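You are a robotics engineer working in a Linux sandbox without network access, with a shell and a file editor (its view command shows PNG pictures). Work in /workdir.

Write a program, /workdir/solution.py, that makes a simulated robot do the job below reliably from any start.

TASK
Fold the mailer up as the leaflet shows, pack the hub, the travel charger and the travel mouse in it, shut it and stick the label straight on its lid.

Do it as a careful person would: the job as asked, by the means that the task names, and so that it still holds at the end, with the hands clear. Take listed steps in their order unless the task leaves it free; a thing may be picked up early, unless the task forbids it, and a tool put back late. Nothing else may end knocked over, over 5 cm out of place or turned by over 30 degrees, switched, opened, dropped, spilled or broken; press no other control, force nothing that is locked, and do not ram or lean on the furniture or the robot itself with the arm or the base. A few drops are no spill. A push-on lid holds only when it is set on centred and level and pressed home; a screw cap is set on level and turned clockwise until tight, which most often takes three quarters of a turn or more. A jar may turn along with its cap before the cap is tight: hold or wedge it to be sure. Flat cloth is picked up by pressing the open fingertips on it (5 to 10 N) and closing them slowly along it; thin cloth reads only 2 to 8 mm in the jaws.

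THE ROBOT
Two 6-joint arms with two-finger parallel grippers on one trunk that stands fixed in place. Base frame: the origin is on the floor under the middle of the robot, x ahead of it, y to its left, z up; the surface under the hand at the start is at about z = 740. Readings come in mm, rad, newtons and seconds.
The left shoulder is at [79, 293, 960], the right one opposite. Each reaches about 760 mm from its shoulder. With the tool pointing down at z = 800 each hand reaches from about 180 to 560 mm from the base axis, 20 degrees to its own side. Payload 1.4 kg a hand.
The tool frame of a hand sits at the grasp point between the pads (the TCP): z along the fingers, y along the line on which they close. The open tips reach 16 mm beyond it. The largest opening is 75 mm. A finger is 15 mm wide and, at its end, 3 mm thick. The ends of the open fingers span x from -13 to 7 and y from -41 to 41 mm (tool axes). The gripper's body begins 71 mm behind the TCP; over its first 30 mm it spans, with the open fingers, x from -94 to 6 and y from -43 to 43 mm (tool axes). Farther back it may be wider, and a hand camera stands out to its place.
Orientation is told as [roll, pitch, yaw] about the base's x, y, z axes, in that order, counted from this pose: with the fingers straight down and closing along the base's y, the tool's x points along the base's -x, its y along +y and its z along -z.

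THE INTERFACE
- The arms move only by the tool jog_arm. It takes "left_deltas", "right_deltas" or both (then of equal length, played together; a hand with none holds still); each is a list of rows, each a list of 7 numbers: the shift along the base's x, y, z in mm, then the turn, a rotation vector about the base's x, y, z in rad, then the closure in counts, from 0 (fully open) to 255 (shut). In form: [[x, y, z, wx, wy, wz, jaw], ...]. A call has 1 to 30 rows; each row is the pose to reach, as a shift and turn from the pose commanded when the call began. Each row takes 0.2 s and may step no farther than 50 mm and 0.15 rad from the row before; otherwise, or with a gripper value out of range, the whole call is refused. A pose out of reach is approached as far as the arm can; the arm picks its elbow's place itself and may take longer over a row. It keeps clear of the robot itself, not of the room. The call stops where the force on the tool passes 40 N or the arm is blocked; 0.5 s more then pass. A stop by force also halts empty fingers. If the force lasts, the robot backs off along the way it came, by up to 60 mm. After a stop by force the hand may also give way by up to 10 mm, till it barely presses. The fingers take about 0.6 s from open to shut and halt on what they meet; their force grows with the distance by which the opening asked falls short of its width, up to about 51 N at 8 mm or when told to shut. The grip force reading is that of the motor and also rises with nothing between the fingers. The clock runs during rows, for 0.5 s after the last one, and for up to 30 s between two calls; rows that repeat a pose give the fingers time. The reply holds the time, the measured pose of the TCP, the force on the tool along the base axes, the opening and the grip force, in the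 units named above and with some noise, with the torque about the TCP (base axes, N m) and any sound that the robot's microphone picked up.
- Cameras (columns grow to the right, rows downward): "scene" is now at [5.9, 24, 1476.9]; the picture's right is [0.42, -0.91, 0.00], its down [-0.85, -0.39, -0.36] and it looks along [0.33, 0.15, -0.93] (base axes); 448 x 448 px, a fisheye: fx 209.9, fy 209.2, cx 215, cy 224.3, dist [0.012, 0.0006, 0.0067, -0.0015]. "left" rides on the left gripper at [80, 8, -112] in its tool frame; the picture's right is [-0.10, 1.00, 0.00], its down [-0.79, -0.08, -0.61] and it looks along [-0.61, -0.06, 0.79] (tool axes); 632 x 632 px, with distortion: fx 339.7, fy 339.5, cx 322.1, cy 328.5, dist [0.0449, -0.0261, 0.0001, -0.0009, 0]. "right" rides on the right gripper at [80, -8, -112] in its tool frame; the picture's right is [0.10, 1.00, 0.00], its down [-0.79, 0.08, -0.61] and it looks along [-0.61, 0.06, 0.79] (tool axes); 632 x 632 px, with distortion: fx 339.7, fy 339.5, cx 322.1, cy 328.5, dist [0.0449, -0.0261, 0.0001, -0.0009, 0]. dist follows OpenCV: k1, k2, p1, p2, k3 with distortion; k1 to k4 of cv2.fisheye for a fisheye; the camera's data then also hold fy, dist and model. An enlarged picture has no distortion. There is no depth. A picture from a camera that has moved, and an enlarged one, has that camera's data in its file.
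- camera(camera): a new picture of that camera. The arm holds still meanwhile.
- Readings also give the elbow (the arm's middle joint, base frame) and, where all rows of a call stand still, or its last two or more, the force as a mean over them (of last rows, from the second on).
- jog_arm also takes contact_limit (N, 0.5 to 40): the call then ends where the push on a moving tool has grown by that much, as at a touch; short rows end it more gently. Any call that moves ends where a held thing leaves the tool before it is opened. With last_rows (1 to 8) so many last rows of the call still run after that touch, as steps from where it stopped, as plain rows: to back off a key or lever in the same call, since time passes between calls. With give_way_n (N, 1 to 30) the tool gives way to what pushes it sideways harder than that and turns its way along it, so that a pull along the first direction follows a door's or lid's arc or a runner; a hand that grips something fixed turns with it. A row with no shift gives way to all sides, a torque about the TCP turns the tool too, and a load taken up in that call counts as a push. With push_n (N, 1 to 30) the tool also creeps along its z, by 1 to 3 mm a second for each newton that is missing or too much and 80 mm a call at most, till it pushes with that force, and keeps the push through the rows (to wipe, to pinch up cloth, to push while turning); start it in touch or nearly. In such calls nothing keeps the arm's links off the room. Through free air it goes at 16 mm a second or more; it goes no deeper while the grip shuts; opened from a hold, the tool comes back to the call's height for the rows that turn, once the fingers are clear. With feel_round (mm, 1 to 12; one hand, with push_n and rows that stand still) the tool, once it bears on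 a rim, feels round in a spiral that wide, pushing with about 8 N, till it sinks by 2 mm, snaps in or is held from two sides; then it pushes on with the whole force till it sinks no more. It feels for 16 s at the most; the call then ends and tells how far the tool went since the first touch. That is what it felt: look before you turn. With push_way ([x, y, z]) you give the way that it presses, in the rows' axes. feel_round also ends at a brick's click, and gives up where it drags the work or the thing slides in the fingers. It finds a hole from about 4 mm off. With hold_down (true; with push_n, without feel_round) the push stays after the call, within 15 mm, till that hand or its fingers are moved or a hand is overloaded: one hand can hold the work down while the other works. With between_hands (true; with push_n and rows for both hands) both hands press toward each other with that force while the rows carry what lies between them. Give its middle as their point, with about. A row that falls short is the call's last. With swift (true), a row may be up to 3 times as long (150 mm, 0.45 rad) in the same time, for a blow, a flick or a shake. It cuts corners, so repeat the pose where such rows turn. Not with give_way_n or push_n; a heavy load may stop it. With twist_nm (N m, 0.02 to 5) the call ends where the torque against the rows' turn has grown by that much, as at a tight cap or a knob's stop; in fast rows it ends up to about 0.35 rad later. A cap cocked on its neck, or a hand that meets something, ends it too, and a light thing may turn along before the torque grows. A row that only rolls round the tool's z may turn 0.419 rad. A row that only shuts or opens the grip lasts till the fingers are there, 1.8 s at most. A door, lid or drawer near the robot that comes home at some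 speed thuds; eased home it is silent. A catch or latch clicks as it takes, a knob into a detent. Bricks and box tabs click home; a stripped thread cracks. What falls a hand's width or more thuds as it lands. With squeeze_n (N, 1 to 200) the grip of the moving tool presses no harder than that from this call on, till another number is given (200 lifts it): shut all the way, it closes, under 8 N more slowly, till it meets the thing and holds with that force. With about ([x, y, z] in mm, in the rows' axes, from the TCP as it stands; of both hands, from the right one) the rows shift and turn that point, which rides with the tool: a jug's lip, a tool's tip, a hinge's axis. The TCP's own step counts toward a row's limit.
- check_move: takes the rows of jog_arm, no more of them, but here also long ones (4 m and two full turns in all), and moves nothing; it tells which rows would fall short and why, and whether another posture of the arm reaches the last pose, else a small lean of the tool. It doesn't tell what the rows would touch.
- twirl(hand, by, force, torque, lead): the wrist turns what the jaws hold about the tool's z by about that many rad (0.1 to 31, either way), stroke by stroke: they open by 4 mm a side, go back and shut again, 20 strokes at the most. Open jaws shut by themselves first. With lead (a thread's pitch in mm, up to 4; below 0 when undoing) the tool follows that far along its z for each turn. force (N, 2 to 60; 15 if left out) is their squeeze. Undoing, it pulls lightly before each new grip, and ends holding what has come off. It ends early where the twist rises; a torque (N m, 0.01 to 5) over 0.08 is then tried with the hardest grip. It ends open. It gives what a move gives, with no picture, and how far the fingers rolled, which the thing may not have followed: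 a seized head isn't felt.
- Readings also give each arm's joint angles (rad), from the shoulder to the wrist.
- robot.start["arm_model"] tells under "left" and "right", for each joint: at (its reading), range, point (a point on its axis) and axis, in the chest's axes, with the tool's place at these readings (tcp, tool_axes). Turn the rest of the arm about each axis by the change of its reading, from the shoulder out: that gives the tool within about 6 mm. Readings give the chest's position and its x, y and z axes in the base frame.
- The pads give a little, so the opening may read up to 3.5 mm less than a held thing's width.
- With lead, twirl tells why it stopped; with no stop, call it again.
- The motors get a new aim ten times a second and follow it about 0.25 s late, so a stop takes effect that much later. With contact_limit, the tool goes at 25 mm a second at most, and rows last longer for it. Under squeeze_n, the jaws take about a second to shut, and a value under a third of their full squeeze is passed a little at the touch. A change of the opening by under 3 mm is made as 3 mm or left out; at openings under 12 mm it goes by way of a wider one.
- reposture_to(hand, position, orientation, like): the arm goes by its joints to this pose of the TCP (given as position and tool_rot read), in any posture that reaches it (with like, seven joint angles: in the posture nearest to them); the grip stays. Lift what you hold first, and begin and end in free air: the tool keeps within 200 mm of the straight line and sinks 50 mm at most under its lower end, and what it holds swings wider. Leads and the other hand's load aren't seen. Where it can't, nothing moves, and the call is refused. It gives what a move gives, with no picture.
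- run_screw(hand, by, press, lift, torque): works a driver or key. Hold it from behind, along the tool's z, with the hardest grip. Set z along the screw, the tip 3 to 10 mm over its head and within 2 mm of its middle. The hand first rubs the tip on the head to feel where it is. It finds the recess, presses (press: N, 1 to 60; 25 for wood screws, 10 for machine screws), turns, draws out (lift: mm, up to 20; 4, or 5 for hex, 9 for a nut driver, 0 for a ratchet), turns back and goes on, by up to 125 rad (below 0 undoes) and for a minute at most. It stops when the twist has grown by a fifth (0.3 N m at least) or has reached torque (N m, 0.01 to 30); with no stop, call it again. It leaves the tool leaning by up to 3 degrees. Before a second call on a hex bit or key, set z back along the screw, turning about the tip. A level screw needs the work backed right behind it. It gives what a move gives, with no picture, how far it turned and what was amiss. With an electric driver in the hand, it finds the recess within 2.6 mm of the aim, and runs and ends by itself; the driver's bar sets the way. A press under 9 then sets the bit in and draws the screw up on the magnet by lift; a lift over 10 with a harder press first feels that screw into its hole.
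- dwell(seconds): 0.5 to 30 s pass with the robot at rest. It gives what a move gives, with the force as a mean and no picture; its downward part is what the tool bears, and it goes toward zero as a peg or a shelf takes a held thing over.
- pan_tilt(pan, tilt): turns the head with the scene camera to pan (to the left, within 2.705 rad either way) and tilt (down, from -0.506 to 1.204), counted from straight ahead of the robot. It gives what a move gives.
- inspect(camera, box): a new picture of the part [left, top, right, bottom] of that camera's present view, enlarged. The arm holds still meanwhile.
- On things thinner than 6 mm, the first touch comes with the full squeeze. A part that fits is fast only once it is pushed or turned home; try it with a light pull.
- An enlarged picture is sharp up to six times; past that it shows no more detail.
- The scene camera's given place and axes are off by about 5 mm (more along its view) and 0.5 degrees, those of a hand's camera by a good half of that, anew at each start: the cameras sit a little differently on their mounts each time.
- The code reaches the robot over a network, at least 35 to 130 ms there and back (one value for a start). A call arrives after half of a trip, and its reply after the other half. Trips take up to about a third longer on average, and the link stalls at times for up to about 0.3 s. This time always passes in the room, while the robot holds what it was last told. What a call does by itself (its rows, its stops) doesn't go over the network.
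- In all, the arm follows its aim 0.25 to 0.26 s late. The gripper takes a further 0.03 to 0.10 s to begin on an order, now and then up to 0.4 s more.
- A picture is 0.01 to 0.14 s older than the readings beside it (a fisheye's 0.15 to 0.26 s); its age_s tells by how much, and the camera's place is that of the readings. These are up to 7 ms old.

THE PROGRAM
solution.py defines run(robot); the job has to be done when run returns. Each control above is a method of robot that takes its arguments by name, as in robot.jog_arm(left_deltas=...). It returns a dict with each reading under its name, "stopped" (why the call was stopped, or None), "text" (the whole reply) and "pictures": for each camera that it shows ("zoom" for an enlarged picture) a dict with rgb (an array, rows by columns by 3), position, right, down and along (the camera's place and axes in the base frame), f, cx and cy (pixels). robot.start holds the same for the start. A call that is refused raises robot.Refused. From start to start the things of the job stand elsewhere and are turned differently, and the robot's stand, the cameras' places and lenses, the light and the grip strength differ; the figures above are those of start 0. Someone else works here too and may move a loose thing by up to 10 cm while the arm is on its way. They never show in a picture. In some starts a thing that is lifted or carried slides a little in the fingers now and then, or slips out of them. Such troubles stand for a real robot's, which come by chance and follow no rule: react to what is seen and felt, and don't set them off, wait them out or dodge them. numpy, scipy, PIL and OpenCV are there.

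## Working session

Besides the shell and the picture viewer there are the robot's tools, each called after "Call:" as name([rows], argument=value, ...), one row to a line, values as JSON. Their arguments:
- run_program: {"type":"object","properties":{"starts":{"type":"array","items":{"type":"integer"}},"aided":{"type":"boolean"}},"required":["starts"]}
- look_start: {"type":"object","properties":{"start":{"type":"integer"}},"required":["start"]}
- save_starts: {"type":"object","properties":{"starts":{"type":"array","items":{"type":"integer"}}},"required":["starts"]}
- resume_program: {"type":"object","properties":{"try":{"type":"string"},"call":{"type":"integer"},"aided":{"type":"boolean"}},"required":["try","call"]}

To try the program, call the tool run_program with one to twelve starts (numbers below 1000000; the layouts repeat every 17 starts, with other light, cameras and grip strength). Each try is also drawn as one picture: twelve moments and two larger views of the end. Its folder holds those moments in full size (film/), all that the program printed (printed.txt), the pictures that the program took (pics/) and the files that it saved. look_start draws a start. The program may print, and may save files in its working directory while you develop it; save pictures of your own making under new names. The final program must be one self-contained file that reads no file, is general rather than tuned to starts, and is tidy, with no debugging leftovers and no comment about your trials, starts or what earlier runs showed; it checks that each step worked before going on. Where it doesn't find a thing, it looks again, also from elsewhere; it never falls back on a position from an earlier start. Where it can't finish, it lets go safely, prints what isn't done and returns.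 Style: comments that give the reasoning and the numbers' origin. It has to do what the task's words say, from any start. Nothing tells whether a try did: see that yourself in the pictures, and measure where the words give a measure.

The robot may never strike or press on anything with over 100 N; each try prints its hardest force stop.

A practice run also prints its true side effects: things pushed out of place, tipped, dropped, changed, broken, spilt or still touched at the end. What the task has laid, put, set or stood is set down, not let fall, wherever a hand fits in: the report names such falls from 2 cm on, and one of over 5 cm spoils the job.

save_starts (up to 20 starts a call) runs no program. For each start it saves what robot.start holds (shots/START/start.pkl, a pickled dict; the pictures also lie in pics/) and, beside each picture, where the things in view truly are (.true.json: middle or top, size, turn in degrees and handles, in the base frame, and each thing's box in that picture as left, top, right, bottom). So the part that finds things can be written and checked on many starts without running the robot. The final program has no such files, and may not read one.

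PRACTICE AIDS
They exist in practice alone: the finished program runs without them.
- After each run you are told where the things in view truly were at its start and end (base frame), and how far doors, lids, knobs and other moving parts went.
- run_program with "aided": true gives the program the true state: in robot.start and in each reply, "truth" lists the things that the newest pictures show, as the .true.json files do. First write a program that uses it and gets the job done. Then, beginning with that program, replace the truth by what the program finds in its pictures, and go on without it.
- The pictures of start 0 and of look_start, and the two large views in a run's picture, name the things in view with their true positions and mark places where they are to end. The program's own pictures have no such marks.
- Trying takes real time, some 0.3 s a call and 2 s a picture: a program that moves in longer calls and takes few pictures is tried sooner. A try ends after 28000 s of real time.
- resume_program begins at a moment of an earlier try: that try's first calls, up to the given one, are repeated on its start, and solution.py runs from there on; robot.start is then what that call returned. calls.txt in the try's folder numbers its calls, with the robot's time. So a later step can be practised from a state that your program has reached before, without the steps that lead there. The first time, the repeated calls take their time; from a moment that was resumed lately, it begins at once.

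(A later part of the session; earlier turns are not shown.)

```bash
cd /workdir && cat src/g_shut.py src/h_label.py src/i_job.py
```

```text
# ---------------------------------------------------------------- the lid

TUCK_REST = 64.0                    # the tuck flap is left this springy: pressing on the front wall, it holds the lid


def on_lid(panel, point, lid=0.0, fold=0.0):
    """Where a point of the lid, or of a flap folded on it, is when the tray stands."""
    return folded(panel, point, {panel: fold, "back": 90, "lid": lid})


def square_to(tilt, force):
    """A force on the outer face of a panel that leans forward from upright by a tilt."""
    return -force * np.array([cos(tilt), 0, sin(tilt)])


class Shutter(Folder):
    """Steps 6 and 7 of the leaflet."""

    def crease_tuck(self, arm):
        """Turn the tuck flap forward in the jaws. The wrist gives only 82 degrees, so the lid is tilted back too."""
        side, lid = arm.side, self.folds.get("lid", 6) - 2

        def grip(tilt, lid, short=0.0):
            return self.spot(on_lid("tuck", [243 + short, side * 58, CARD / 2], lid, tilt - lid),
                             about([0, 1, 0], -tilt) @ mirrored(side, 90, 14, 90))
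        self.move(arm, [grip(lid, lid, 55), grip(lid, lid)], 170, opening=60)
        self.move(arm, [grip(lid, lid)] * 4, 80, opening=[30, 0, 0, 0])
        trace(self, "gripped", arm)
        self.expect(self.has_card(arm), "the tuck flap isn't in the jaws")
        self.move(arm, [grip(*angles) for angles in [(30, 0), (55, -8), (72, -20), (82, -35)]], 130)
        self.rest(5)
        trace(self, "tuck", arm)
        self.move(arm, [grip(66, -18), *[grip(60, -5)] * 3, grip(60, -5, 45)], 170, opening=[0, 0, 30, 30, 30])
        self.folds = {**self.folds, "tuck": TUCK_REST, "lid": -8}
        trace(self, "free")

    def fold_wing(self, arm):
        """Turn a wing in the jaws, which spares the limp lid any push; then bend it far over with the outer finger."""
        side, lid = arm.side, self.folds.get("lid", 6) - 2

        def grip(angle, reach=26.0, opening=0.0, short=0.0):
            # The lid gives way backward by a degree for each 14 that the wing turns.
            turned, tilt = -10 if opening else 90 - angle, lid - angle / 14
            return self.spot(on_lid(("wing", side), [178, side * (WING_Y + reach), CARD / 2], tilt, angle),
                             about([0, 1, 0], -tilt) @ mirrored(side, turned, 49, turned),
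                             (0, side * opening / 2, short))
        if self.folds.get(("wing", side), 0) < 35:
            self.move(arm, [grip(0, short=60), grip(0)], 170, opening=60)
            self.settle(arm)
            self.move(arm, [grip(0)] * 4, 80, opening=[30, 0, 0, 0])
            trace(self, "gripped", arm)
            self.expect(self.has_card(arm), "the wing isn't in the jaws")
            self.move(arm, [grip(angle) for angle in (25, 50, 75, 100)], 170)
            self.folds = {**self.folds, ("wing", side): 55}
            # The finger gets clear of the wing first; else it sticks where it gripped, with too short a lever.
            self.move(arm, [grip(85, 26, 26), grip(50, 30, 26)], 70, opening=26)
        else:
            self.move(arm, [grip(50, 37, 26, 60)], 170, opening=26)
        angles = np.array([50, 75, 100, 115, 130, 148])
        pushes = np.c_[-cos(angles), -side * sin(angles), 0 * angles] * np.c_[np.interp(angles, [50, 100], [0, 2.8])]
        self.move(arm, [grip(angle, 37, 26) for angle in angles], 60, self.in_room(pushes), 26)
        self.rest(8)
        trace(self, "wing", arm)
        self.move(arm, [grip(110, 37, 26), grip(70, 37, 26), grip(70, 37, 26, 45)], 150)
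        self.folds = {**self.folds, ("wing", side): 85}
        trace(self, "free")

    def fold_flaps(self, goal):
        """Fold what isn't yet bent far enough: a wing under 85 degrees would come down on the side wall's rim."""
        for side in SIDES * 2:
            arm, holder = self.arms[side], self.arms[-side]
            wing, tuck = self.folds.get(("wing", side), 0) < 85, side == RIGHT and self.folds.get("tuck", 0) < 35
            if wing or tuck:
                self.grip_front(holder, goal)
                if wing:
                    self.fold_wing(arm)
                if tuck:
                    self.crease_tuck(arm)
                self.let_go(arm, 30, (0, side * 35, 5))
                self.let_go(holder)
                self.survey("lid", "tuck", ("wing", side))

    def tuck_in(self):
        """Lower the lid with one finger on it and one on the tuck flap, while the other hand backs the box."""
        arm, backer = self.arms[RIGHT], self.arms[LEFT]
        axes, behind, ajar = hand(90, 16, 90), mirrored(LEFT, 0, 58, 98), self.folds["lid"] - 2
        way_in = [((85, 190, 90), behind), ((85, 20, 35), behind), ((66, -5, 25), behind)]

        def astride(lid, tuck, above=0.0):
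            # With the tips 31 mm down each side of the square corner, the jaws are open by 43.
            return on_lid("tuck", [254.5, 0, 0], lid, tuck) + above * UP, max(lid - 40, 3) + above / 3, 43

        def lower(*angles):
            # The flap takes 1 N for each 9 degrees past its rest. A free lid holds the hand back by 3 mm at most.
            pushes = [square_to(lid + tuck, (tuck - TUCK_REST) / 9) + square_to(lid, 1.8) for lid, tuck in angles]
            self.lead(arm, FORWARD, axes, [astride(*pair) for pair in angles], 60, pushes)
            trace(self, "led", arm, backer)
            return self.lag(arm) @ FORWARD < 9
        self.stroke(backer, way_in, 170)
        steps = [((-20, -140, 220), 12, 43), astride(ajar, TUCK_REST, 28), astride(ajar, TUCK_REST, 12)]
        self.lead(arm, FORWARD, axes, steps, 170)
        self.settle(arm, backer)
        trace(self, "above")
        # By 48 degrees the wings have passed the rims.
        passed = lower((ajar + 3, 80), *((lid, 88) for lid in (5, 20, 35) if lid > ajar + 8), (48, 92))
        if passed:
            self.move(backer, [backer.aim], push=self.in_room(2.5 * FORWARD))
            # The flap's edge passes inside the front wall only while the flap is bent beyond 104 degrees.
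            lower((54, 102), (57, 113), (63, 113), (72, 108))
            # The hand rolls about its front fingertip, so that the other one presses the lid home.
            for x, z, lean, back, down in [(-54, 64, 20, 1.5, 6), (-60, 64, 8, 0, 7), (-64, 63, -5, 0, 12)]:
                self.lead(arm, FORWARD, axes, [((x, 0, z), lean, 43)], 50, (back, 0, -down))
                trace(self, "rolled", arm, backer)
            self.rest(9)
            trace(self, "home", *self.arms.values())
            self.folds = {**self.folds, "tuck": 90, "lid": 90}
        else:
            steps = [astride(25, 85), astride(ajar + 10, TUCK_REST, 12), astride(ajar + 5, TUCK_REST, 28)]
            self.lead(arm, FORWARD, axes, steps, 100)
            self.folds = {**self.folds, ("wing", LEFT): 80, ("wing", RIGHT): 80}
        self.move(backer, [backer.tip, *(self.spot(*step) for step in way_in[1::-1])], 150)
        self.unhold(arm)
        self.let_go(arm, 43)
        self.stand_by(backer)
        trace(self, "free")
        self.expect(passed, "a wing catches on a side wall")

    def shut(self, goal):
        if self.folds["lid"] < 45:
            self.fold_flaps(goal)
        self.tuck_in()
        self.survey()
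        # From the head a half open lid has the same outline as a shut one, so a hand looks from the side.
        arm = self.arms[LEFT]
        self.park(self.arms[RIGHT])
        self.travel({arm: (self.spot((0, 200, 130), mirrored(LEFT, 90, 25, 90)), FULL_OPENING)})
        picture, brown = self.view_box(arm)
        self.folds = fit_mailer(picture, brown, self.place, self.folds, ["lid"])[1]
        trace(self, "shut", picture, self.folds["lid"])
        self.expect(self.folds["lid"] > 82, "the lid doesn't stay shut")

    def view_box(self, arm):
        """A picture from a hand that has come to rest, and where it shows card."""
        self.rest()
        picture = self.look_from(arm)
        return picture, brownness(picture, table_colour(picture, placed(self.place, rectangle(-90, 90, -200, 150))))


# ---------------------------------------------------------------- the label
# Its frame lies under its middle, with x from its free lip toward the feeder's back.

LABEL_X = 45.5                      # half of its length along x
LIP = -15.0                         # from here forward it stands out from the feeder, and here it bends
FLAP = LABEL_X - LIP                # the part beyond that line
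CORNER = 41.0                       # from its middle to the fingers, which then lie just within its side
FEEDER_Z, LID_Z = 75.0, 57.5
LABEL_Y = -21.0                     # the leaflet draws it this far right of the lid's middle
# A way to hold the lip: the corner (the fingers' slanting edges point away from the label), the turn of
# the hand within the plane of its pads, the lean of that plane from upright, and how far the
# fingertips are from the line on which the label bends.
Grip = namedtuple("Grip", "corner skew lean short")
LEANS = (55, 50, 45, 40)            # a flatter hand bends the lip less, but takes more room before the robot
SKEWS = range(-30, 46, 15)
LABEL_GRIPS = sorted((Grip(corner, skew, lean, 15.0) for corner in SIDES for skew in SKEWS for lean in LEANS),
                     key=lambda grip: 10 * (grip.corner != LEFT) + abs(grip.skew) - 4 * grip.lean)
LABEL_STATIONS = np.mgrid[355:416:20, -50:71:40, 0:46:15].reshape(3, -1).T.astype(float)
PRESSING = mirrored(LEFT, 70, 35, 105)      # axes of the hand that presses it on


def pinch(grip, x, y, z, roll=0.0, opening=0.0):
    """The pose, in the label's frame, of a hand whose lower fingertip is at a place; y counts toward its corner."""
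    axes = about([1, 0, 0], grip.corner * roll) @ about([0, -1, 0], grip.lean) @ hand(90 * grip.corner, grip.skew, 90)
    return pose(np.array([x, grip.corner * y, z]) + opening / 2 * np.array([cos(grip.lean), 0, sin(grip.lean)]), axes)


def outline_in(picture, brown, plane, places, rim, out):
    """Of places (x, y, turn) in a plane, the one at which a rim best has paper within it and card outside.

    Returns it with a score that is 1 where that is so all along the rim."""
    def card(step):
        points = placed(places, rim + step * out)
        return np.nan_to_num(picture.sample(brown, carry(plane, np.dstack([points, 0 * points[..., 0]])))).mean(1)
    scores = (card(1) + card(3) - card(-1) - card(-3)) / 4
    return places[scores.argmax()], scores.max()


class Labeller(Shutter):
    """Step 8 of the leaflet."""

    def peel(self, grip):
        """Lift the lip's corner with the lower finger, pinch it, and peel the label off from that corner."""
        arm = self.arms[RIGHT]

        def at(x, y, z, roll=0.0, opening=0.0):
            return on_table(*self.things["label"]) @ pinch(grip, x, y, FEEDER_Z + z, roll, opening)
        self.travel({arm: (at(-70, CORNER, 50, 0, 26), FULL_OPENING)})
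        self.move(arm, [at(-65, CORNER, 25, 0, 26)] * 2)
        self.expect(self.sight(arm, "label"), "the label isn't where it was")
        self.move(arm, [at(-65, CORNER, 25, 0, 26), at(-62, CORNER, -9, 0, 26)], 100, opening=26)
        self.settle(arm)
        self.move(arm, [at(-38, CORNER, -9, 0, 26), at(-33, CORNER, 2, 0, 20), at(-28, CORNER, 8, 0, 6)], 40,
                  opening=[26, 20, 6])
        x, z = LIP - grip.short * sin(grip.lean), grip.short * cos(grip.lean)
        # Jaws that shut hard at once jerk the paper taut; jaws that stay loose let the peeling turn it.
        self.move(arm, [at(x, CORNER, z)] * 2, opening=0, squeeze_n=7)
        self.move(arm, [arm.aim] * 5, squeeze_n=30)
        trace(self, "pinched", arm)
        # The corner rises on an arc toward the opposite one, so that the glue lets go bit by bit.
        self.move(arm, [at(x + ahead, y, z + up, roll) for up, ahead, y, roll in [
            (8, 2, 41, 5), (18, 5, 38, 10), (30, 8, 32, 14), (42, 10, 24, 17), (56, 12, 15, 17), (75, 12, 5, 12),
            (100, 10, 0, 0)]], 40)
        trace(self, "peeled", arm)

    def over_lid(self, grip, slope, height=0.0):
        """The pose of the hand for which a label that slopes so has its far edge a height over its place on the lid."""
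        x, z = -FLAP * cos(slope) - grip.short * sin(grip.lean), FLAP * sin(slope) + grip.short * cos(grip.lean)
        return self.box @ pose([LABEL_X, LABEL_Y, LID_Z + height]) @ pinch(grip, x, CORNER, z)

    def slip(self, grip, slope):
        """How far the label that hangs 20 mm over the lid has slid out of the jaws, and turned in them; None if unseen.

        The other hand's camera faces it squarely, so that its sagging doesn't show as either."""
        picture, brown = self.view_box(self.arms[LEFT])
        plane = self.box @ pose([LABEL_X, LABEL_Y, LID_Z + 20], about([0, 1, 0], slope))
        places, edge = np.mgrid[-24:24:0.5, :1, -20:20:0.5].reshape(3, -1).T, np.outer(np.arange(-36, 37, 3), [0, 1])
        (out, _, turned), score = outline_in(picture, brown, plane, places, edge, np.array([1, 0]))
        trace(self, "slip", picture, out, turned, score)
        return (out - grip.corner * CORNER * sin(turned), turned) if score > 0.5 else None

    def lay(self, grip):
        """Lay the label down. It sticks where it first touches, so it is set straight while it still hangs free."""
        arm, slope = self.arms[RIGHT], 102 - grip.lean      # it sags by 12 degrees from the plane of the pads
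        self.travel({arm: (self.over_lid(grip, slope, 70), 0)})
        self.stroke(self.arms[LEFT], [((75, 30, 135), mirrored(LEFT, 130, 25, 115))], 150)
        for _ in range(4):
            self.move(arm, [self.over_lid(grip, slope, 20)], 60)
            self.settle(arm)
            slip = self.slip(grip, slope)
            # Paper reads 0.2 to 0.4 mm in the jaws.
            self.expect(slip or arm.gap > 0.1, "the label hasn't come off its feeder")
            out, turned = slip or (0, 0)
            grip = grip._replace(short=grip.short + out, skew=grip.skew - turned)
            if abs(out) < 3 and abs(turned) < 2:
                break
        if grip.corner == LEFT:         # held by that corner, it turns by 2 degrees as it comes down
            grip = grip._replace(skew=grip.skew - 2)
        # On an arc round the far edge's place each corner comes down at that place, however much it sags.
        self.move(arm, [self.over_lid(grip, slope + 20, 15)], 60)
        self.move(arm, [self.over_lid(grip, lower) for lower in np.linspace(slope + 20, 7, 7)], 30)
        trace(self, "laid", arm)

    def label_on_lid(self):
        """The label's place in the mailer's frame, or None if it isn't seen on the lid."""
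        picture = self.look(carry(self.box, grid([-90, 90], [-130, 130], LID_Z)).reshape(-1, 3))
        brown, lid = brownness(picture, self.ground), self.box @ pose(LID_Z * UP)
        out = np.repeat([(1, 0), (-1, 0), (0, 1), (0, -1)], 9, 0)
        rim = (out + out[:, ::-1] * np.tile(np.linspace(-0.8, 0.8, 9), 4)[:, None]) * np.divide(LOOKS["label"][:2], 2)
        place, around = np.array([0, LABEL_Y, 0]), np.mgrid[-10:11, -10:11, -10:11].reshape(3, -1).T
        for step in (2.5, 0.3):
            place, score = outline_in(picture, brown, lid, place + step * around, rim, out)
        trace(self, "label", picture, place, score)
        return place if score > 0.45 else None

    def pin(self):
        """Hold the label down with the other hand while the fingers are drawn out from under its corner."""
        arm, pinner = self.arms[RIGHT], self.arms[LEFT]
        self.stroke(pinner, [((25, LABEL_Y, LID_Z + above), PRESSING) for above in (32, 10)], 150)
        self.settle(pinner)
        self.stroke(pinner, [((25, LABEL_Y, LID_Z), PRESSING)], 30, -3 * UP)
        self.move(arm, [arm.aim] * 3 + [arm.aim @ pose([0, 0, -30])], 40, opening=9, squeeze_n=200)
        trace(self, "out", arm, pinner)
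        self.move(arm, [pose(self.in_room([25, -140, 20])) @ arm.aim, self.beside(arm)], 150)
        self.unhold(pinner)

    def press_on(self):
        """Dab the label on all over, from its middle out; a wiping finger would drag it."""
        arm = self.arms[LEFT]
        for x, ys in ((0, (0, -20, -41, 20, 41)), (30, range(41, -42, -20)), (-28, range(-41, 42, 20))):
            for y in ys:
                # The lip is still bent up from the jaws, so the finger comes down on it from higher.
                dab = [((x, LABEL_Y + y, LID_Z + z), PRESSING) for z in (22 if x < 0 else 10, 0, 0, 10)]
                self.stroke(arm, dab, 100, np.outer([0, 0, -6, 0], UP))
        self.let_go(arm, 0, (0, 50, 30))
        trace(self, "stuck")

    def label_grip(self):
        """The plainest grip in which the label can be peeled and laid, and where the box has to stand for it."""
        for grip in LABEL_GRIPS:
            with suppress(Stuck):
                if self.rehearse(lambda job: job.peel(grip), self.place)[0] < 60:
                    cost, place, _ = self.station(lambda job: (job.lay(grip), job.pin(), job.press_on()), BOX_SHAPE,
                                                  self.place, np.r_[[self.place], LABEL_STATIONS])
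                    if cost < 300:
                        return grip, place
        raise Stuck("the label is out of reach")

    def turn_box(self, goal):
        """Drag the shut box to a place by its lid."""
        for _ in range(4):
            if np.any(abs(shift(self.place, goal)) > [10, 12, 4]):
                self.drag(goal, np.array([(0, 75), (0, -75)]), LID_Z)
                self.survey()

    def stick_label(self):
        """Fetch the label, unless it is on the lid already, and press it on."""
        self.park(*self.arms.values())
        self.survey()
        grip = None
        if self.label_on_lid() is None:
            self.seek("label")
            grip, place = self.label_grip()
            trace(self, "note", grip, place)
            self.turn_box(place)
        self.stand_by(self.arms[LEFT])
        if grip:
            self.peel(grip)
            self.lay(grip)
            self.pin()
        self.press_on()
        self.park(*self.arms.values())
        self.survey()
        place = self.label_on_lid()
        self.expect(place is not None and abs(place[2]) < 5, "the label isn't straight on the lid")
# ---------------------------------------------------------------- the job

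# Where the mailer lies for each part of the work.
Stations = namedtuple("Stations", "opening walls first_side second_side rest")


class Job(Labeller):
    """The steps in their order."""

    def __init__(self, robot):
        super().__init__(robot)
        self.stations = None
        self.prise_side = None          # the hand that opens the blank
        self.wall_side = None           # the hand that raises the front and back walls
        self.first = None               # the side wall that is folded first

    def look_round(self):
        self.gauge()
        trace(self, "gauged")
        self.measure_edge()
        self.chart()

    def plan(self):
        """Choose a place for each step, and the hands that work in it. Returns the points that the hands pass."""
        # Each step is planned with the grip by which the mailer is then taken to the next one's place.
        def walls(side, first):
            return lambda job: (job.raise_walls(side), job.grip_back(job.arms[-first], job.place))

        def first_side(first):
            return lambda job: (job.first_side(first, job.place), job.grip_front(job.arms[first], job.place))

        def second_side(job):
            job.second_side(-self.first, job.place)
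            job.grip_front(job.arms[RIGHT], job.place)

        def lid(job):
            job.fold_flaps(job.place)
            job.tuck_in()
        brink = np.array([(max(self.edge + FLOOR_X - OVERHANG, NEAREST), y, 0) for y in range(-150, 131, 10)])
        ways = {side: self.station(lambda job: job.prise(side), OUTLINE, self.place, brink) for side in (RIGHT, LEFT)}
        # Under the plate, each mm more of lever that a hand can get counts much.
        self.prise_side = min(ways, key=lambda side: ways[side].cost - 40 * self.lever(self.arms[-side])[0])
        choices = [ways[self.prise_side]]
        ways = {(side, first): self.station(walls(side, first), OUTLINE, choices[0].place)
                for side in SIDES for first in SIDES}
        sides = {first: min((RIGHT, LEFT), key=lambda side: ways[side, first].cost) for first in SIDES}
        then = {first: self.station(first_side(first), WALLS_SHAPE, ways[sides[first], first].place) for first in SIDES}
        self.first = min(SIDES, key=lambda first: ways[sides[first], first].cost + then[first].cost)
        self.wall_side = sides[self.first]
        choices += [ways[self.wall_side, self.first], then[self.first]]
        for step in (second_side, lid):
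            choices.append(self.station(step, BOX_SHAPE, choices[-1].place))
        trace(self, "note", self.wall_side, self.first, *((np.round(c.cost), c.place) for c in choices))
        self.expect(all(choice.cost < np.inf for choice in choices), "there is no room to fold the mailer")
        self.stations = Stations(*(choice.place for choice in choices))
        return np.vstack([choice.points for choice in choices])

    def make_room(self):
        """Put aside the goods that lie where the hands or the mailer will pass."""
        points, needed = self.plan(), np.zeros_like(patch(OUTLINE))
        needed[cells(points[points[:, 2] < TABLE_Z + GOODS_HEIGHT + 15])] = 1
        flat = [self.place, *self.route(self.place, self.stations.opening), self.stations.walls]
        for way, shape in ((flat, OUTLINE), (self.stations[1:], WALLS_SHAPE)):
            for start, goal in zip(way, way[1:]):
                for place in np.linspace(start, start + shift(start, goal), 8):
                    needed |= patch(placed(place, shape))
        for name in GOODS[::-1]:
            self.set_aside(name, cv2.dilate(needed, disc(16)))
        self.park(*self.arms.values())
        self.find_blank()

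    def open_blank(self):
        """Give the back crease a first bend, so that pressing on one half of the blank lifts the other."""
        self.slide(self.stations.opening, [6, 12, 3])
        self.prise(self.prise_side)
        self.park(*self.arms.values())
        self.locate()

    def stand_walls(self):
        if "front" not in self.folds:
            self.slide(self.stations.walls, [8, 10, 3])
        self.raise_walls(self.wall_side)

    def bring_to_rest(self):
        """Move the tray to where it is packed and shut, while it is still light."""
        if np.any(abs(shift(self.place, self.stations.rest)) > [12, 20, 5]):
            self.grip_front(self.arms[RIGHT], self.stations.rest)
            self.let_go(self.arms[RIGHT])

    def steps(self):
        return [
            ("finding the things", self.look_round),
            ("making room", self.make_room),
            ("opening the blank", self.open_blank),
            ("the front and back walls", self.stand_walls),
            ("the first side wall", lambda: self.first_side(self.first, self.stations.first_side)),
            ("the second side wall", lambda: self.second_side(-self.first, self.stations.second_side)),
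            ("moving the tray", self.bring_to_rest),
            *((f"packing the {name}", lambda name=name: self.pack(name)) for name in GOODS),
            ("the lid's flaps", lambda: self.fold_flaps(self.stations.rest)),
            ("shutting the lid", lambda: self.shut(self.stations.rest)),
            ("the label", self.stick_label)]


def run(robot):
    job = Job(robot)
    steps = job.steps()
    for done, (_, step) in enumerate(steps):
        try:
            job.insist(step)
        except (Stuck, robot.Refused) as trouble:
            with suppress(Stuck, robot.Refused):
                job.withdraw()
            print(f"Stopped, as {trouble}. Not done: {', '.join(name for name, _ in steps[done:])}.")
            return
    print("The mailer is folded, packed, shut and labelled.")
```

```bash
cd /workdir && cat src/e_bench.py | sed -n 1,240p; cat dev/harness.py dev/stub.py dev/ed.py dev/goods.py dev/logs.sh dev/build.py
```

```text
# ---------------------------------------------------------------- looking round

# (yaw, lean, toward) of the right hand for its pictures of the blank; the left one mirrors them.
# They span the postures in which the hands then work.
GAUGE_VIEWS = [(20, 10, 40), (-45, 20, 40), (-20, 35, 90), (45, 40, 80), (95, 30, 100), (135, 15, 60),
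               (80, 30, 10), (10, 35, 0)]


def mirrored(side, yaw, lean=0.0, toward=0.0):
    """Axes given for the right hand, for the hand of either side."""
    return hand(-side * yaw, lean, -side * toward)


class Bench(Rig):
    """Gauging the arms, and keeping track of what lies where."""

    def __init__(self, robot):
        super().__init__(robot)
        self.place = None               # x, y and heading of the mailer
        self.folds = {}                 # the angle of each of its panels
        self.things = {}                # x, y and heading of the goods and of the label
        self.ground = None              # the table's colour to the head camera
        self.edge = None                # x of its front edge
        self.spots = None               # the places on it where goods can lie, and where the label can
        self.heights = None             # map of what stands on it and has to stay

    @property
    def box(self):
        return on_table(*self.place)

    def park(self, *arms):
        self.rise(*arms)
        self.play({arm: arm.swing(PARKED, FULL_OPENING) for arm in arms})

    def rise(self, *arms, height=100.0):
        """Lift hands over the things on the table; those that are far out come nearer as they rise."""
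        plans = {}
        for arm in arms:
            lack, way = TABLE_Z + height - arm.aim[2, 3], (arm.points[0] - arm.aim[:3, 3]) * [1, 1, 0]
            for nearer in (0, 0.4, 1) if lack > 5 else ():
                target = pose(lack * (UP + nearer * unit(way))) @ arm.aim
                if arm.solve(target, arm.goal)[1] < 1:
                    plans[arm] = arm.along([target], 180)
                    break
        if plans:
            self.play(plans)

    def overview(self):
        return self.look(grid(MAP_X[[15, -1]], MAP_Y[[15, -5]], TABLE_Z).reshape(-1, 3))

    def look_at_blank(self):
        return self.look(carry(self.box, np.c_[OUTLINE * 1.1, np.zeros(len(OUTLINE))]))

    def gauge_head(self):
        """Find the blank, and correct the head camera's height and tilt so that it lies flat on the table."""
        self.place, seen = spot_blank(self.overview())
        if seen < 0.6:
            return False
        picture = self.look_at_blank()

        def head(x):
            return pose(picture.told[:3, 3] + x[3] * UP, turn([x[4], x[5], 0]) @ picture.told[:3, :3])
        fit = fit_outline(picture, lambda x: invert(on_table(*(self.place + x[:3]))) @ head(x),
                          [20, 20, 5, 8, 0.01, 0.01], (14, 8, 4, 3, 3))
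        if fit is not None:
            self.place, self.head.frame = self.place + fit[0][:3], head(fit[0])
        return fit is not None

    def find_blank(self):
        """Measure where the flat blank lies now, and return how far that is from where it was."""
        before = self.place
        for anew in (False, True, True):
            if anew:
                self.park(*self.arms.values())
                place, seen = spot_blank(self.overview())
                self.place = place if seen > 0.4 else before
            picture = self.look_at_blank()
            fit = fit_outline(picture, lambda x: invert(on_table(*(self.place + x))) @ picture.frame,
                              [30, 30, 10], (20, 12, 6, 3, 3))
            if fit is not None:
                self.place = self.place + fit[0]
                return np.linalg.norm(shift(before, self.place) * [1, 1, 3])
        raise Stuck("the blank can't be found")

    def show_blank(self, arm):
        """Show the blank to a hand's camera from several sides."""
        middle = carry(self.box, [50, 0, 0])
        for view in GAUGE_VIEWS:
            axes = mirrored(arm.side, *view)
            # The fingers leave the picture free around 20 degrees off the tool's axis.
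            sight = axes @ [-sin(20), 0, cos(20)]
            place = middle - 320 * sight - axes @ arm.camera_seat()[:3, 3]
            place = np.clip(place, [230, -300, TABLE_Z + 130], [520, 300, TABLE_Z + 220])
            home = np.r_[arm.points[0, :2] + [250, -arm.side * 150], place[2]]
            for share in (0, 0.25, 0.5, 0.75):
                joints = arm.posture(pose(place + share * (home - place), axes))
                if joints is not None:
                    plan = arm.swing(joints, FULL_OPENING)
                    self.play({arm: plan + plan[-1:] * 3})
                    sight_blank(arm, self.look_from(arm), self.box)
                    break

    def gauge(self):
        """Find the blank, and with it the errors of the head camera and of both arms."""
        for arm in self.arms.values():
            self.anchor(arm)
        self.park(*self.arms.values())
        for tilt in (1.1, 1.0, 1.2):
            self.aim_head(tilt=tilt)
            if self.gauge_head():
                break
        else:
            raise Stuck("the blank can't be found")
        for arm in self.arms.values():
            for _ in range(3):
                arm.sightings, arm.errors = [], USUAL.copy()
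                self.show_blank(arm)
                self.park(arm)
                # If the blank was moved meanwhile, the pictures don't belong together.
                if self.find_blank() < 2 and len(arm.sightings) >= 6:
                    break
            else:
                raise Stuck(f"the {arm.name} arm can't be gauged")

    def measure_edge(self):
        """The robot's own plate hides a near edge from the head, so the hand that will work there looks."""
        arm = self.arms[RIGHT]
        for y in (-150, -250, -50):
            self.edge = find_edge(self.look_down(arm, [330, y, 130], 80))
            if self.edge is not None:
                return self.park(arm)
        raise Stuck("the table's edge can't be found")

    def tiles(self):
        """Enlarged pictures from the head that together show the table within the arms' reach."""
        return [self.look(grid([x - 150, x + 150], [y - 170, y + 170], TABLE_Z).reshape(-1, 3))
                for x in (330, 600) for y in (390, 130, -130, -420)]

    def views(self, tiles=None):
        """Ever new sets of (picture, the table's colour in it, lenience), each with the likeness that will do."""
        # Parked arms hide the table's ends, so they then swing farther out or in.
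        for swung, enough in ((0.0, SURE), (-0.6, SURE), (0.4, LIKELY)):
            if swung or not tiles:
                self.rise(*self.arms.values())
                self.play({arm: arm.swing(PARKED + [swung, 0, 0, 0, 0, 0]) for arm in self.arms.values()})
                tiles = self.tiles()
            yield [(tile, self.ground, 1.0) for tile in tiles], enough
        # What the lid or the feeder hides from the head, a hand sees from above.
        pictures = []
        for arm in self.arms.values():
            pictures += [self.look_down(arm, [x, arm.side * y, 200]) for x, y in [(300, 420), (400, 330), (300, 240)]]
            self.park(arm)
        yield [(picture, table_colour(picture, picture.frame[:2, 3] + rectangle(50, 200, -150, 150)), HAND_LENIENCE)
               for picture in pictures], SURE

    def look_down(self, arm, place, yaw=0.0):
        """A picture from a hand that stands still at a place over the table."""
        plan = arm.swing(arm.posture(pose(TABLE_Z * UP + place, hand(yaw, 10))), FULL_OPENING)
        self.play({arm: plan + plan[-1:] * 3})
        return self.look_from(arm)

    def seek(self, name, tiles=None):
        """Find a thing anywhere on the table but where the others lie."""
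        best, spots = (0.0, None), self.spots[name == "label"]
        for other, place in self.things.items():
            if other != name:
                spots = spots[np.linalg.norm(spots - place[:2], axis=1) > (70 if other == "label" else 30)]
        for views, enough in self.views(tiles):
            finds = [find_thing(picture, ground, LOOKS[name], spots, lenience) for picture, ground, lenience in views]
            best = max(best, *finds, key=lambda found: found[0])
            if best[0] > enough:
                self.things[name] = best[1]
                trace(self, "seek", name, best)
                return
        raise Stuck(f"the {name} can't be found")

    def chart(self):
        """Find the label and the goods, and map what else stands on the table."""
        pictures, free = self.tiles(), patch(placed(self.place, OUTLINE))
        self.ground, bare = map_table(pictures, free)
        free |= bare
        points = grid(MAP_X, MAP_Y, TABLE_Z)[..., :2]
        reach = np.min([np.linalg.norm(points - arm.points[0, :2], axis=-1) for arm in self.arms.values()], 0)
        # Goods have mostly table round them, unlike the drawings on the leaflet and the print on the label.
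        ring = disc(76) - np.pad(disc(60), 4)
        around = cv2.filter2D(np.float32(free), -1, ring / ring.sum())
        self.spots = points[(around > 0.45) & (reach < 620)], points[reach < 680]
        for name in ("label",) + GOODS[::-1]:
            self.seek(name, pictures)
        eye = self.head.frame[:3, 3]
        for name in GOODS:
            foot = footprint(name, self.things[name], 8)
            hidden = eye[:2] + (foot - eye[:2]) * (1 + GOODS_HEIGHT / (eye[2] - TABLE_Z))
            free |= patch(foot) | patch(hidden)
        free[MAP_X < max(self.edge + 12, 200)] = 1      # up to 200 the robot's plate hides the table
        fixed = cv2.morphologyEx(1 - free, cv2.MORPH_OPEN, disc(12))
        _, parts, stats, _ = cv2.connectedComponentsWithStats(fixed)
        small = stats[parts, cv2.CC_STAT_AREA] * CELL ** 2 < 100 ** 2
        feeder = patch(placed(self.things["label"], FEEDER))
        self.heights = np.maximum(fixed * np.where(small, LOW, TALL), TALL * feeder)

    def heights_but(self, name=None):
        """The map of heights with the goods in it but one, a little widened."""
        heights = self.heights
        for other in set(GOODS) & set(self.things) - {name}:
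            heights = np.maximum(heights, (GOODS_HEIGHT + 5) * patch(footprint(other, self.things[other])))
        return cv2.dilate(heights, disc(4))

    def locate(self):
        """Look for the mailer in the shape that it has by now; returns how far it has moved."""
        if not self.folds:
            return self.find_blank()
        if self.folds["back"] < 75:
            return self.survey(*(name for name in ("floor", "back") if name in self.folds))
        unlatched = [("outer", side) for side in SIDES if 0 < self.folds.get(("inner", side), 0) < 90]
        return self.survey("lid", *unlatched)

    def survey(self, *loose):
        """Measure the mailer's place, and the angles of the panels named; returns how far it has moved."""
        before, folds = self.place, self.folds
        for margin in (40, 160, 40, 40):
            frames = panel_frames(self.box, folds)
            corners = np.vstack([carry(frames[name], np.pad(PANELS[name][3], ((0, 0), (0, 1)))) for name in PANELS])
            picture = self.look(np.r_[corners + [margin, margin, 0], corners - [margin, margin, 0]])
            brown = brownness(picture, self.ground, self.edge, self.arms.values())
            last, (self.place, self.folds, covered) = self.place, fit_mailer(picture, brown, self.place, folds, loose)
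            trace(self, "survey", picture, loose, covered)
            # The label covers a third of what is seen of the shut box.
            if margin < 100 and covered > 0.55 and np.linalg.norm(shift(last, self.place) * [1, 1, 3]) < 25:
                return np.linalg.norm(shift(before, self.place) * [1, 1, 2])
        raise Stuck("the mailer isn't to be seen as it should be")
"""dev only: loads src/*.py, adds checkpoints + logging"""
import glob,os,pickle,time,sys
for f in sorted(glob.glob('/workdir/src/*.py')): exec(compile(open(f).read(),f,'exec'))
np.set_printoptions(precision=1,suppress=True,linewidth=200)
SH={'front wall':'F','back wall':'B','lid':'lid','tuck flap':'tuck','left front ear':'LFe','right front ear':'RFe','left back ear':'LBe','right back ear':'RBe','left outer wall':'Lo','left wall top':'Lt','left inner wall':'Li','right outer wall':'Ro','right wall top':'Rt','right inner wall':'Ri','left lid wing':'Lw','right lid wing':'Rw'}
def log(*a):
    with open('log.txt','a') as f: print(*a,file=f)
class Counted:
    def __init__(s,r,n): s._r=r;s.n=n;s.Refused=r.Refused;s.start=r.start;s.truth=r.start.get('truth');s.t=r.start.get('t');s.calls=[]
    def __getattr__(s,k):
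        def f(**kw):
            r=getattr(s._r,k)(**kw);s.n+=1;s.truth=r.get('truth',s.truth);s.t=r.get('t',s.t)
            for l in r['text'].split('\n'):
                if k=='check_move': continue
                if 'of reach' in l or 'so far' not in l and ('sound' in l or 'heard' in l or 'stop' in l or 'short' in l): log('   #',s.n,l)
            return r
        return f
def truth(job):
    o=[]
    for t in job.robot.truth or []:
        n=t['name']
        if n=='mailer': o.insert(0,'box %d,%d,%d'%tuple(t['centre'])+f" h{wrap(t['yaw']+90):.0f}"+(f" TILT {t['tilt']}" if t['tilt'] else ''))
        elif 'now' in t and n[7:] in SH and abs(t['now'])>.9: o.append(f"{SH[n[7:]]}={t['now']:.0f}")
    if not any(x.startswith('B=') for x in o):
        for t in job.robot.truth or []:
            if t['name'].endswith('back ear') and job.place is not None:
                a=np.array(t['axis'])*(1 if 'left' in t['name'] else -1)@job.box[:3,:3];o.append(f'B~{np.degrees(np.arctan2(a[2],a[0])):.0f}');break
    if not any(x.startswith('F=') for x in o):
        for t in job.robot.truth or []:
            if t['name'].endswith('front ear') and job.place is not None:
                a=np.array(t['axis'])*(1 if 'left' in t['name'] else -1)@job.box[:3,:3];o.append(f'F~{np.degrees(np.arctan2(-a[2],a[0])):.0f}');break
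    return ' '.join(o[:1]+sorted(o[1:]))
def state(job,tag,*arms):
    o=f'[{job.robot.n}] {tag}: '+truth(job)
    for a in arms:
        B=invert(job.box)
        o+=f' | {a.name[0]} off {(B@a.tip)[:3,3]-(B@a.aim)[:3,3]} F {a.force.round().astype(int)} g{a.gap}'
    log(o)
def snap(job,tag,w=230,c=(20,0,20),hands=()):
    p=job.look(carry(job.box,np.array(c)+[[0,w,0],[0,-w,0]]));keep(job,p,tag);tr=list(job.robot.truth or [])
    for s in hands:
        keep(job,job.look_from(job.arms[s]),tag+'_'+job.arms[s].name[0]);tr+=[t for t in job.robot.truth or [] if t['name'] not in [x['name'] for x in tr]]
    job.robot.truth=tr
    state(job,tag);return p
def keep(job,p,tag):
    os.makedirs('snaps',exist_ok=True);n=f'snaps/{job.robot.n:04d}_{tag}'
    cv2.imwrite(n+'.png',p.rgb[...,::-1])
    pickle.dump(dict(data={k:v for k,v in p.data.items() if k!='rgb'},frame=p.frame,truth=job.robot.truth,place=job.place,folds=dict(getattr(job,'folds',{})),arms={s:dict(joints=a.joints,slack=a.slack,errors=a.errors,gap=a.gap,goal=a.goal) for s,a in job.arms.items()}),open(n+'.pkl','wb'))
def ck(job,tag):
    job.rest();r=job.robot;job.robot=None
    os.makedirs('/workdir/ck',exist_ok=True)
    key='%s_%s_%s'%(job.reply['t'],job.reply['left_position'],job.reply['right_position'])
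    pickle.dump((job,r.n),open(f'/workdir/ck/{os.path.basename(os.getcwd())}_{r.n}_t{job.reply["t"]}.pkl','wb'));job.robot=r
    log('CHECKPOINT',tag,os.path.basename(os.getcwd()),r.n)
JOB=[]
def begin(robot,cls):
    r=begin_(robot,cls);JOB[:]=[r[0]];return r
def begin_(robot,cls):
    if robot.start.get('t',1)==0: return cls(Counted(robot,0)),True
    st=os.path.basename(os.getcwd()).split('_')[1]
    c=sorted(glob.glob(f'/workdir/ck/*_{st}_*.pkl'),key=lambda f:(abs(float(f.split('_t')[-1][:-4])-robot.start['t']),-os.path.getmtime(f)))
    job,n=pickle.load(open(c[0],'rb'));job.__class__=cls;job.robot=Counted(robot,n);log('RESUMED',c[0],robot.start['t']);job.note(robot.start)
    if type(getattr(job,'stations',None)) is tuple: job.stations=Stations(*job.stations)
    return job,False

def tipzoom(job,a,tag,pt=(0,0,0),w=50):
    p=Picture(job.robot.start['pictures'][a.name]) if a.name in job.robot.start.get('pictures',{}) else Picture(pickle.load(open('/workdir/shots/0/start.pkl','rb'))['pictures'][a.name])
    u,v=p.pixels(pt,a.camera_seat())
    keep(job,Picture(job.robot.inspect(camera=a.name,box=[int(u-w),int(v-w),int(u+w),int(v+w)])['pictures']['zoom'],a.tip@a.camera_seat()),tag)

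def ang(job,name):
    for t in job.robot.truth or []:
        if t['name']=='mailer '+name: return t['now']
    return float('nan')
def tplace(job):
    for t in job.robot.truth or []:
        if t['name']=='mailer': return np.array([*t['centre'][:2],wrap(t['yaw']+90)])+getattr(job,'off',np.array([4,-5.4,-.4]))

def safe(f):
    def run(robot):
        try: f(robot)
        except Exception as e:
            import traceback
            log('EXC',repr(e),[(os.path.basename(x.filename)[:3],x.lineno) for x in traceback.extract_tb(e.__traceback__)][1:])
            if JOB: snap(JOB[0],'exc',hands=SIDES);state(JOB[0],'exc',*JOB[0].arms.values());log([(invert(JOB[0].box)@a.tip)[:3,3] for a in JOB[0].arms.values()])
    return run

def zoomat(job,a,tag,pt,w=50):
    """zoom of a hand camera at a point of the mailer's frame"""
    p=Picture(pickle.load(open('/workdir/shots/1/start.pkl','rb'))['pictures'][a.name],a.tip@a.camera_seat())
    u,v=np.clip(p.pixels(carry(job.box,pt)),w,632-w)
    keep(job,Picture(job.robot.inspect(camera=a.name,box=[int(u-w),int(v-w),int(u+w),int(v+w)])['pictures']['zoom'],p.frame),tag)
def fine(job,side='left'):
    a=[ang(job,side+n) for n in(' outer wall',' wall top',' inner wall')];c=np.cumsum(a)
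    log('   fine',a,'tab y %.1f z %.1f'%(FLOOR_Y+[57,7,58]@cos(c),1.4+[57,7,58]@sin(c)))
def thing(job,name):
    for t in job.robot.truth or []:
        if t['name']==name: return np.array([*t['centre'][:2],t['yaw']])+getattr(job,'off',np.array([4,-5.4,-.4]))
def tlog(job,*names):
    log('   ',*[f"{t['name']} {t['centre']} yaw {t['yaw']} tilt {t['tilt']} z{t['foot_top_z']};" for t in job.robot.truth or [] if t['name'] in names])

SNAP=set();TRIES=[2]
def fmt(a):
    if isinstance(a,(float,np.floating)): return f'{a:.2f}'
    if isinstance(a,(tuple,list)): return '('+','.join(map(fmt,a))+')'
    return str(a)
def pn(n): return n if isinstance(n,str) else ('L' if n[1]>0 else 'R')+n[0]
def mine(job,t):
    """a true place in the program's frame"""
    M=getattr(job,'M',np.eye(4));p=carry(M,t['centre'])
    return np.r_[p[:2],t['yaw']+bearing(M[:3,0])+(t['name']!='hub')*90]
def align(job):
    m=[t for t in job.robot.truth or [] if t['name']=='mailer']
    if m: job.M=job.box@invert(on_table(*m[0]['centre'][:2],m[0]['yaw']+90))
def err(job,name,place):
    for t in job.robot.truth or []:
        if t['name']==name and place is not None:
            e=place-mine(job,t);e[2]=wrap(e[2],180);return f'err{e}'
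    return 'err?'
def trace(job,tag,*args):
    if "play" in job.__dict__: return
    arms=[a for a in args if isinstance(a,Arm)];pics=[a for a in args if isinstance(a,Picture)];rest=[a for a in args if not isinstance(a,(Arm,Picture))]
    for p in pics: keep(job,p,tag.replace(' ','_'))
    n=job.robot.n
    if tag=='gauged': return align(job)
    if tag=='seek': return log(f'[{n}] seek',args[0],fmt(args[1]),err(job,args[0],args[1][1]))
    if tag=='sight': return log(f'[{n}] sight',*map(fmt,rest),err(job,rest[0],None if rest[2] is None else job.things[rest[0]]+rest[2]))
    if tag=='survey': return log(f'[{n}] survey',job.place,err(job,'mailer',job.place),fmt(rest[1]),*[f'{pn(k)}:{job.folds[k]:.0f}' for k in rest[0]],'|',truth(job))
    if tag in('label','slip'):
        T={t['name']:t for t in job.robot.truth or []};e=''
        if 'label' in T and 'mailer' in T: m,l=T['mailer'],T['label'];e=f"true {about(UP,-m['yaw']-90)@(np.array(l['centre'])-m['centre'])} {wrap(l['yaw']-m['yaw'])}"
        return log(f'[{n}] label',*map(fmt,rest),e)
    if tag in('lag','dragged','note'): return log(f'[{n}]',tag,*map(fmt,rest))
    if tag in SNAP or tag=='trouble' or '*' in SNAP:
        tr=[]
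        for nm,p in [('',job.look(carry(job.box,np.array([20,0,20])+[[0,260,0],[0,-260,0]])))]:
            keep(job,p,tag.replace(' ','_'));tr=list(job.robot.truth or [])
        for a in arms:
            keep(job,job.look_from(a),tag.replace(' ','_')+'_'+a.name[0]);tr+=[t for t in job.robot.truth or [] if t['name'] not in [x['name'] for x in tr]]
        job.robot.truth=tr
    state(job,' '.join([tag]+list(map(fmt,rest))),*arms)
def go(robot,upto=99,snap=(),cls=None):
    SNAP.clear();SNAP.update(snap)
    j,fresh=begin(robot,cls or Job)
    for i,(n,f) in enumerate(j.steps()):
        if getattr(j,'stage',0)<=i<=upto:
            log(f'--- {i} {n} [{j.robot.n}] t={j.robot.t}');(j.insist(f,TRIES[0]) if i>0 else f());j.stage=i+1;ck(j,n)
    return j
import sys;sys.path.insert(0,'/workdir/dev')
from aid import *
TRIES[0]=3
@safe
def run(robot): go(robot,snap={'tipped'})
def sub(p,a,b,n=1):
    p='/workdir/src/'+p+'.py' if '/' not in p else p
    s=open(p).read();assert a in s,(p,a);open(p,'w').write(s.replace(a,b) if n==0 else s.replace(a,b,n))
def redef(p,name,new):
    """replace a whole def (method or function)"""
    import re
    p='/workdir/src/'+p+'.py';s=open(p).read();m=re.search(r'^( *)def '+name+r'\(.*\n(?:(?:\1 +.*)?\n)*',s,re.M);assert m,name
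    body=m[0].rstrip('\n');open(p,'w').write(s[:m.start()]+new.strip('\n')+(m[0][len(body):] if new.strip() else '')+s[m.end():])
import sys;sys.path.insert(0,'/workdir/dev')
from harness import *
for r in [r for a in sys.argv[1:] for r in sorted(glob.glob(f'runs/{a}_*'))]:
    L=open(r+'/log.txt').read();m=re.search(r'--- 11 .*?\[(\d+)\]',L)
    if not m: continue
    for f in sorted(glob.glob(r+'/snaps/*survey.pkl'))[::-1]:
        if int(os.path.basename(f)[:4])>int(m[1]): continue
        T={t['name']:t for t in pickle.load(open(f,'rb'))['truth']}
        if all(g in T for g in GOODS): break
    b=T['mailer'];B=invert(on_table(*b['centre'][:2],b['yaw']+90));o=r[5:]
    for g in GOODS:
        t=T[g];p=carry(B,t['centre']);h=wrap(t['yaw']-b['yaw']-90+90*(g!='hub')-BERTHS[g].heading,180)
        c=footprint(g,[p[0],p[1],h+BERTHS[g].heading])
        o+=f" | {g[-5:]} {p[0]:.0f},{p[1]:.0f},{p[2]:.0f} h{h:.0f} t{t['tilt']} x[{c[:,0].min():.0f},{c[:,0].max():.0f}]"
    s=re.findall(r'shut ([\d.]+).*lid=(\d+)',L);print(o,s)
#!/bin/bash
# logs.sh RUN [grep pattern]
cd /workdir; for r in $(ls -dv runs/$1*); do echo "== $r"; cat $r/log.txt | grep -v CHECKPOINT | grep -E "${2:-.}" | if [ -n "$Q" ]; then sed -E 's/ ([LR][FB]e|[LR][iot])=[-0-9]+//g'; else cat; fi | tr -s ' ' | cut -c1-${W:-230} | tail -${T:-1000}; done; date
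"""src/*.py -> one self-contained file (argv[1], default solution.py)"""
import glob,re,sys,ast
parts=[open(f).read().strip('\n') for f in sorted(glob.glob('/workdir/src/*.py'))]
s='\n\n\n'.join(parts)+'\n'
s=re.sub(r'^ *trace\(.*\n','',s,flags=re.M)
assert 'trace' not in s and 'truth' not in s
tree=ast.parse(s)
out=sys.argv[1] if len(sys.argv)>1 else '/workdir/solution.py'
open(out,'w').write(s)
long=[i+1 for i,l in enumerate(s.split('\n')) if len(l)>120]
names=[n.name for n in ast.walk(tree) if isinstance(n,(ast.FunctionDef,ast.ClassDef))]+[t.id for n in tree.body if isinstance(n,ast.Assign) for t in ast.walk(n) if isinstance(t,ast.Name) and isinstance(t.ctx,ast.Store)]+[a.asname or a.name for n in tree.body if isinstance(n,(ast.Import,ast.ImportFrom)) for a in n.names]
unused=[n for n in set(names) if len(re.findall(r'\b'+n+r'\b',s))<2]
for f in ast.walk(tree):
    if isinstance(f,ast.FunctionDef):
        st={n.id for n in ast.walk(f) if isinstance(n,ast.Name) and isinstance(n.ctx,ast.Store)}|{a.arg for a in f.args.args};ld={n.id for n in ast.walk(f) if isinstance(n,ast.Name) and isinstance(n.ctx,ast.Load)}
        unused+=[f.name+'.'+n for n in st-ld-{'_','self'}]
print(out,s.count('\n'),'lines;',len(long),'long;','unused:',unused)
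```

```bash
cd /workdir && ls runs/102_start111 runs/102_start111/snaps 2>/dev/null | head -40; python dev/goods.py 102 100 098 2>&1 | tail -50
```

```text
runs/102_start111:
calls.txt
film.png
log.txt
printed.txt
snaps
solution.py

runs/102_start111/snaps:
0130_sight.pkl
0130_sight.png
0199_tipped.pkl
0199_tipped.png
0200_tipped_l.pkl
0200_tipped_l.png
0208_survey.pkl
0208_survey.png
0213_survey.pkl
0213_survey.png
0226_survey.pkl
0226_survey.png
0237_survey.pkl
0237_survey.png
0272_survey.pkl
0272_survey.png
0277_survey.pkl
0277_survey.png
0280_survey.pkl
0280_survey.png
0311_survey.pkl
0311_survey.png
0318_survey.pkl
0318_survey.png
0321_survey.pkl
0321_survey.png
0348_survey.pkl
0348_survey.png
0353_survey.pkl
0353_survey.png
0357_survey.pkl
102_start102 | hub 31,-42,11 h0 t0 x[14,48] | arger -18,-44,14 h0 t0 x[-50,14] | mouse 7,47,15 h-1 t0 x[-41,55] [('90.00', '88')]
102_start103 | hub 31,-42,11 h-1 t0 x[13,49] | arger -18,-43,14 h-1 t0 x[-50,14] | mouse 5,45,15 h1 t0 x[-43,53] [('90.00', '88')]
102_start104 | hub 31,-41,11 h0 t0 x[14,48] | arger -18,-44,14 h0 t0 x[-50,14] | mouse 7,46,15 h0 t0 x[-40,55] [('90.00', '88')]
102_start105 | hub 33,-41,11 h0 t0 x[16,50] | arger -16,-44,14 h0 t0 x[-48,16] | mouse 7,44,15 h-1 t0 x[-41,55] [('90.00', '88')]
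102_start109 | hub 32,-41,11 h1 t0 x[14,50] | arger -17,-46,14 h1 t0 x[-49,15] | mouse 7,46,15 h1 t0 x[-41,55] [('90.00', '88')]
102_start110 | hub 32,-41,11 h-1 t0 x[14,50] | arger -17,-45,14 h-1 t0 x[-49,15] | mouse 4,45,15 h-3 t0 x[-45,53] [('90.00', '88')]
102_start111 | hub 31,-41,11 h0 t0 x[14,48] | arger -21,-46,14 h1 t0 x[-53,11] | mouse 6,43,15 h-2 t0 x[-42,54] [('83.50', '81')]
102_start114 | hub 32,-41,11 h0 t0 x[15,49] | arger -18,-44,14 h0 t0 x[-50,14] | mouse -2,47,15 h0 t0 x[-49,46] [('83.50', '81')]
102_start115 | hub 33,-41,11 h0 t0 x[16,50] | arger -16,-45,14 h0 t0 x[-48,16] | mouse 3,47,15 h0 t0 x[-44,50] [('90.00', '88')]
102_start116 | hub 32,-42,11 h1 t0 x[14,50] | arger -17,-46,14 h1 t0 x[-49,15] | mouse 5,46,15 h-1 t0 x[-43,53] [('90.00', '88')]
Traceback (most recent call last):
  File "/workdir/dev/goods.py", line 4, in <module>
    L=open(r+'/log.txt').read();m=re.search(r'--- 11 .*?\[(\d+)\]',L)
      ~~~~^^^^^^^^^^^^^^
FileNotFoundError: [Errno 2] No such file or directory: 'runs/100_start77/log.txt'
```

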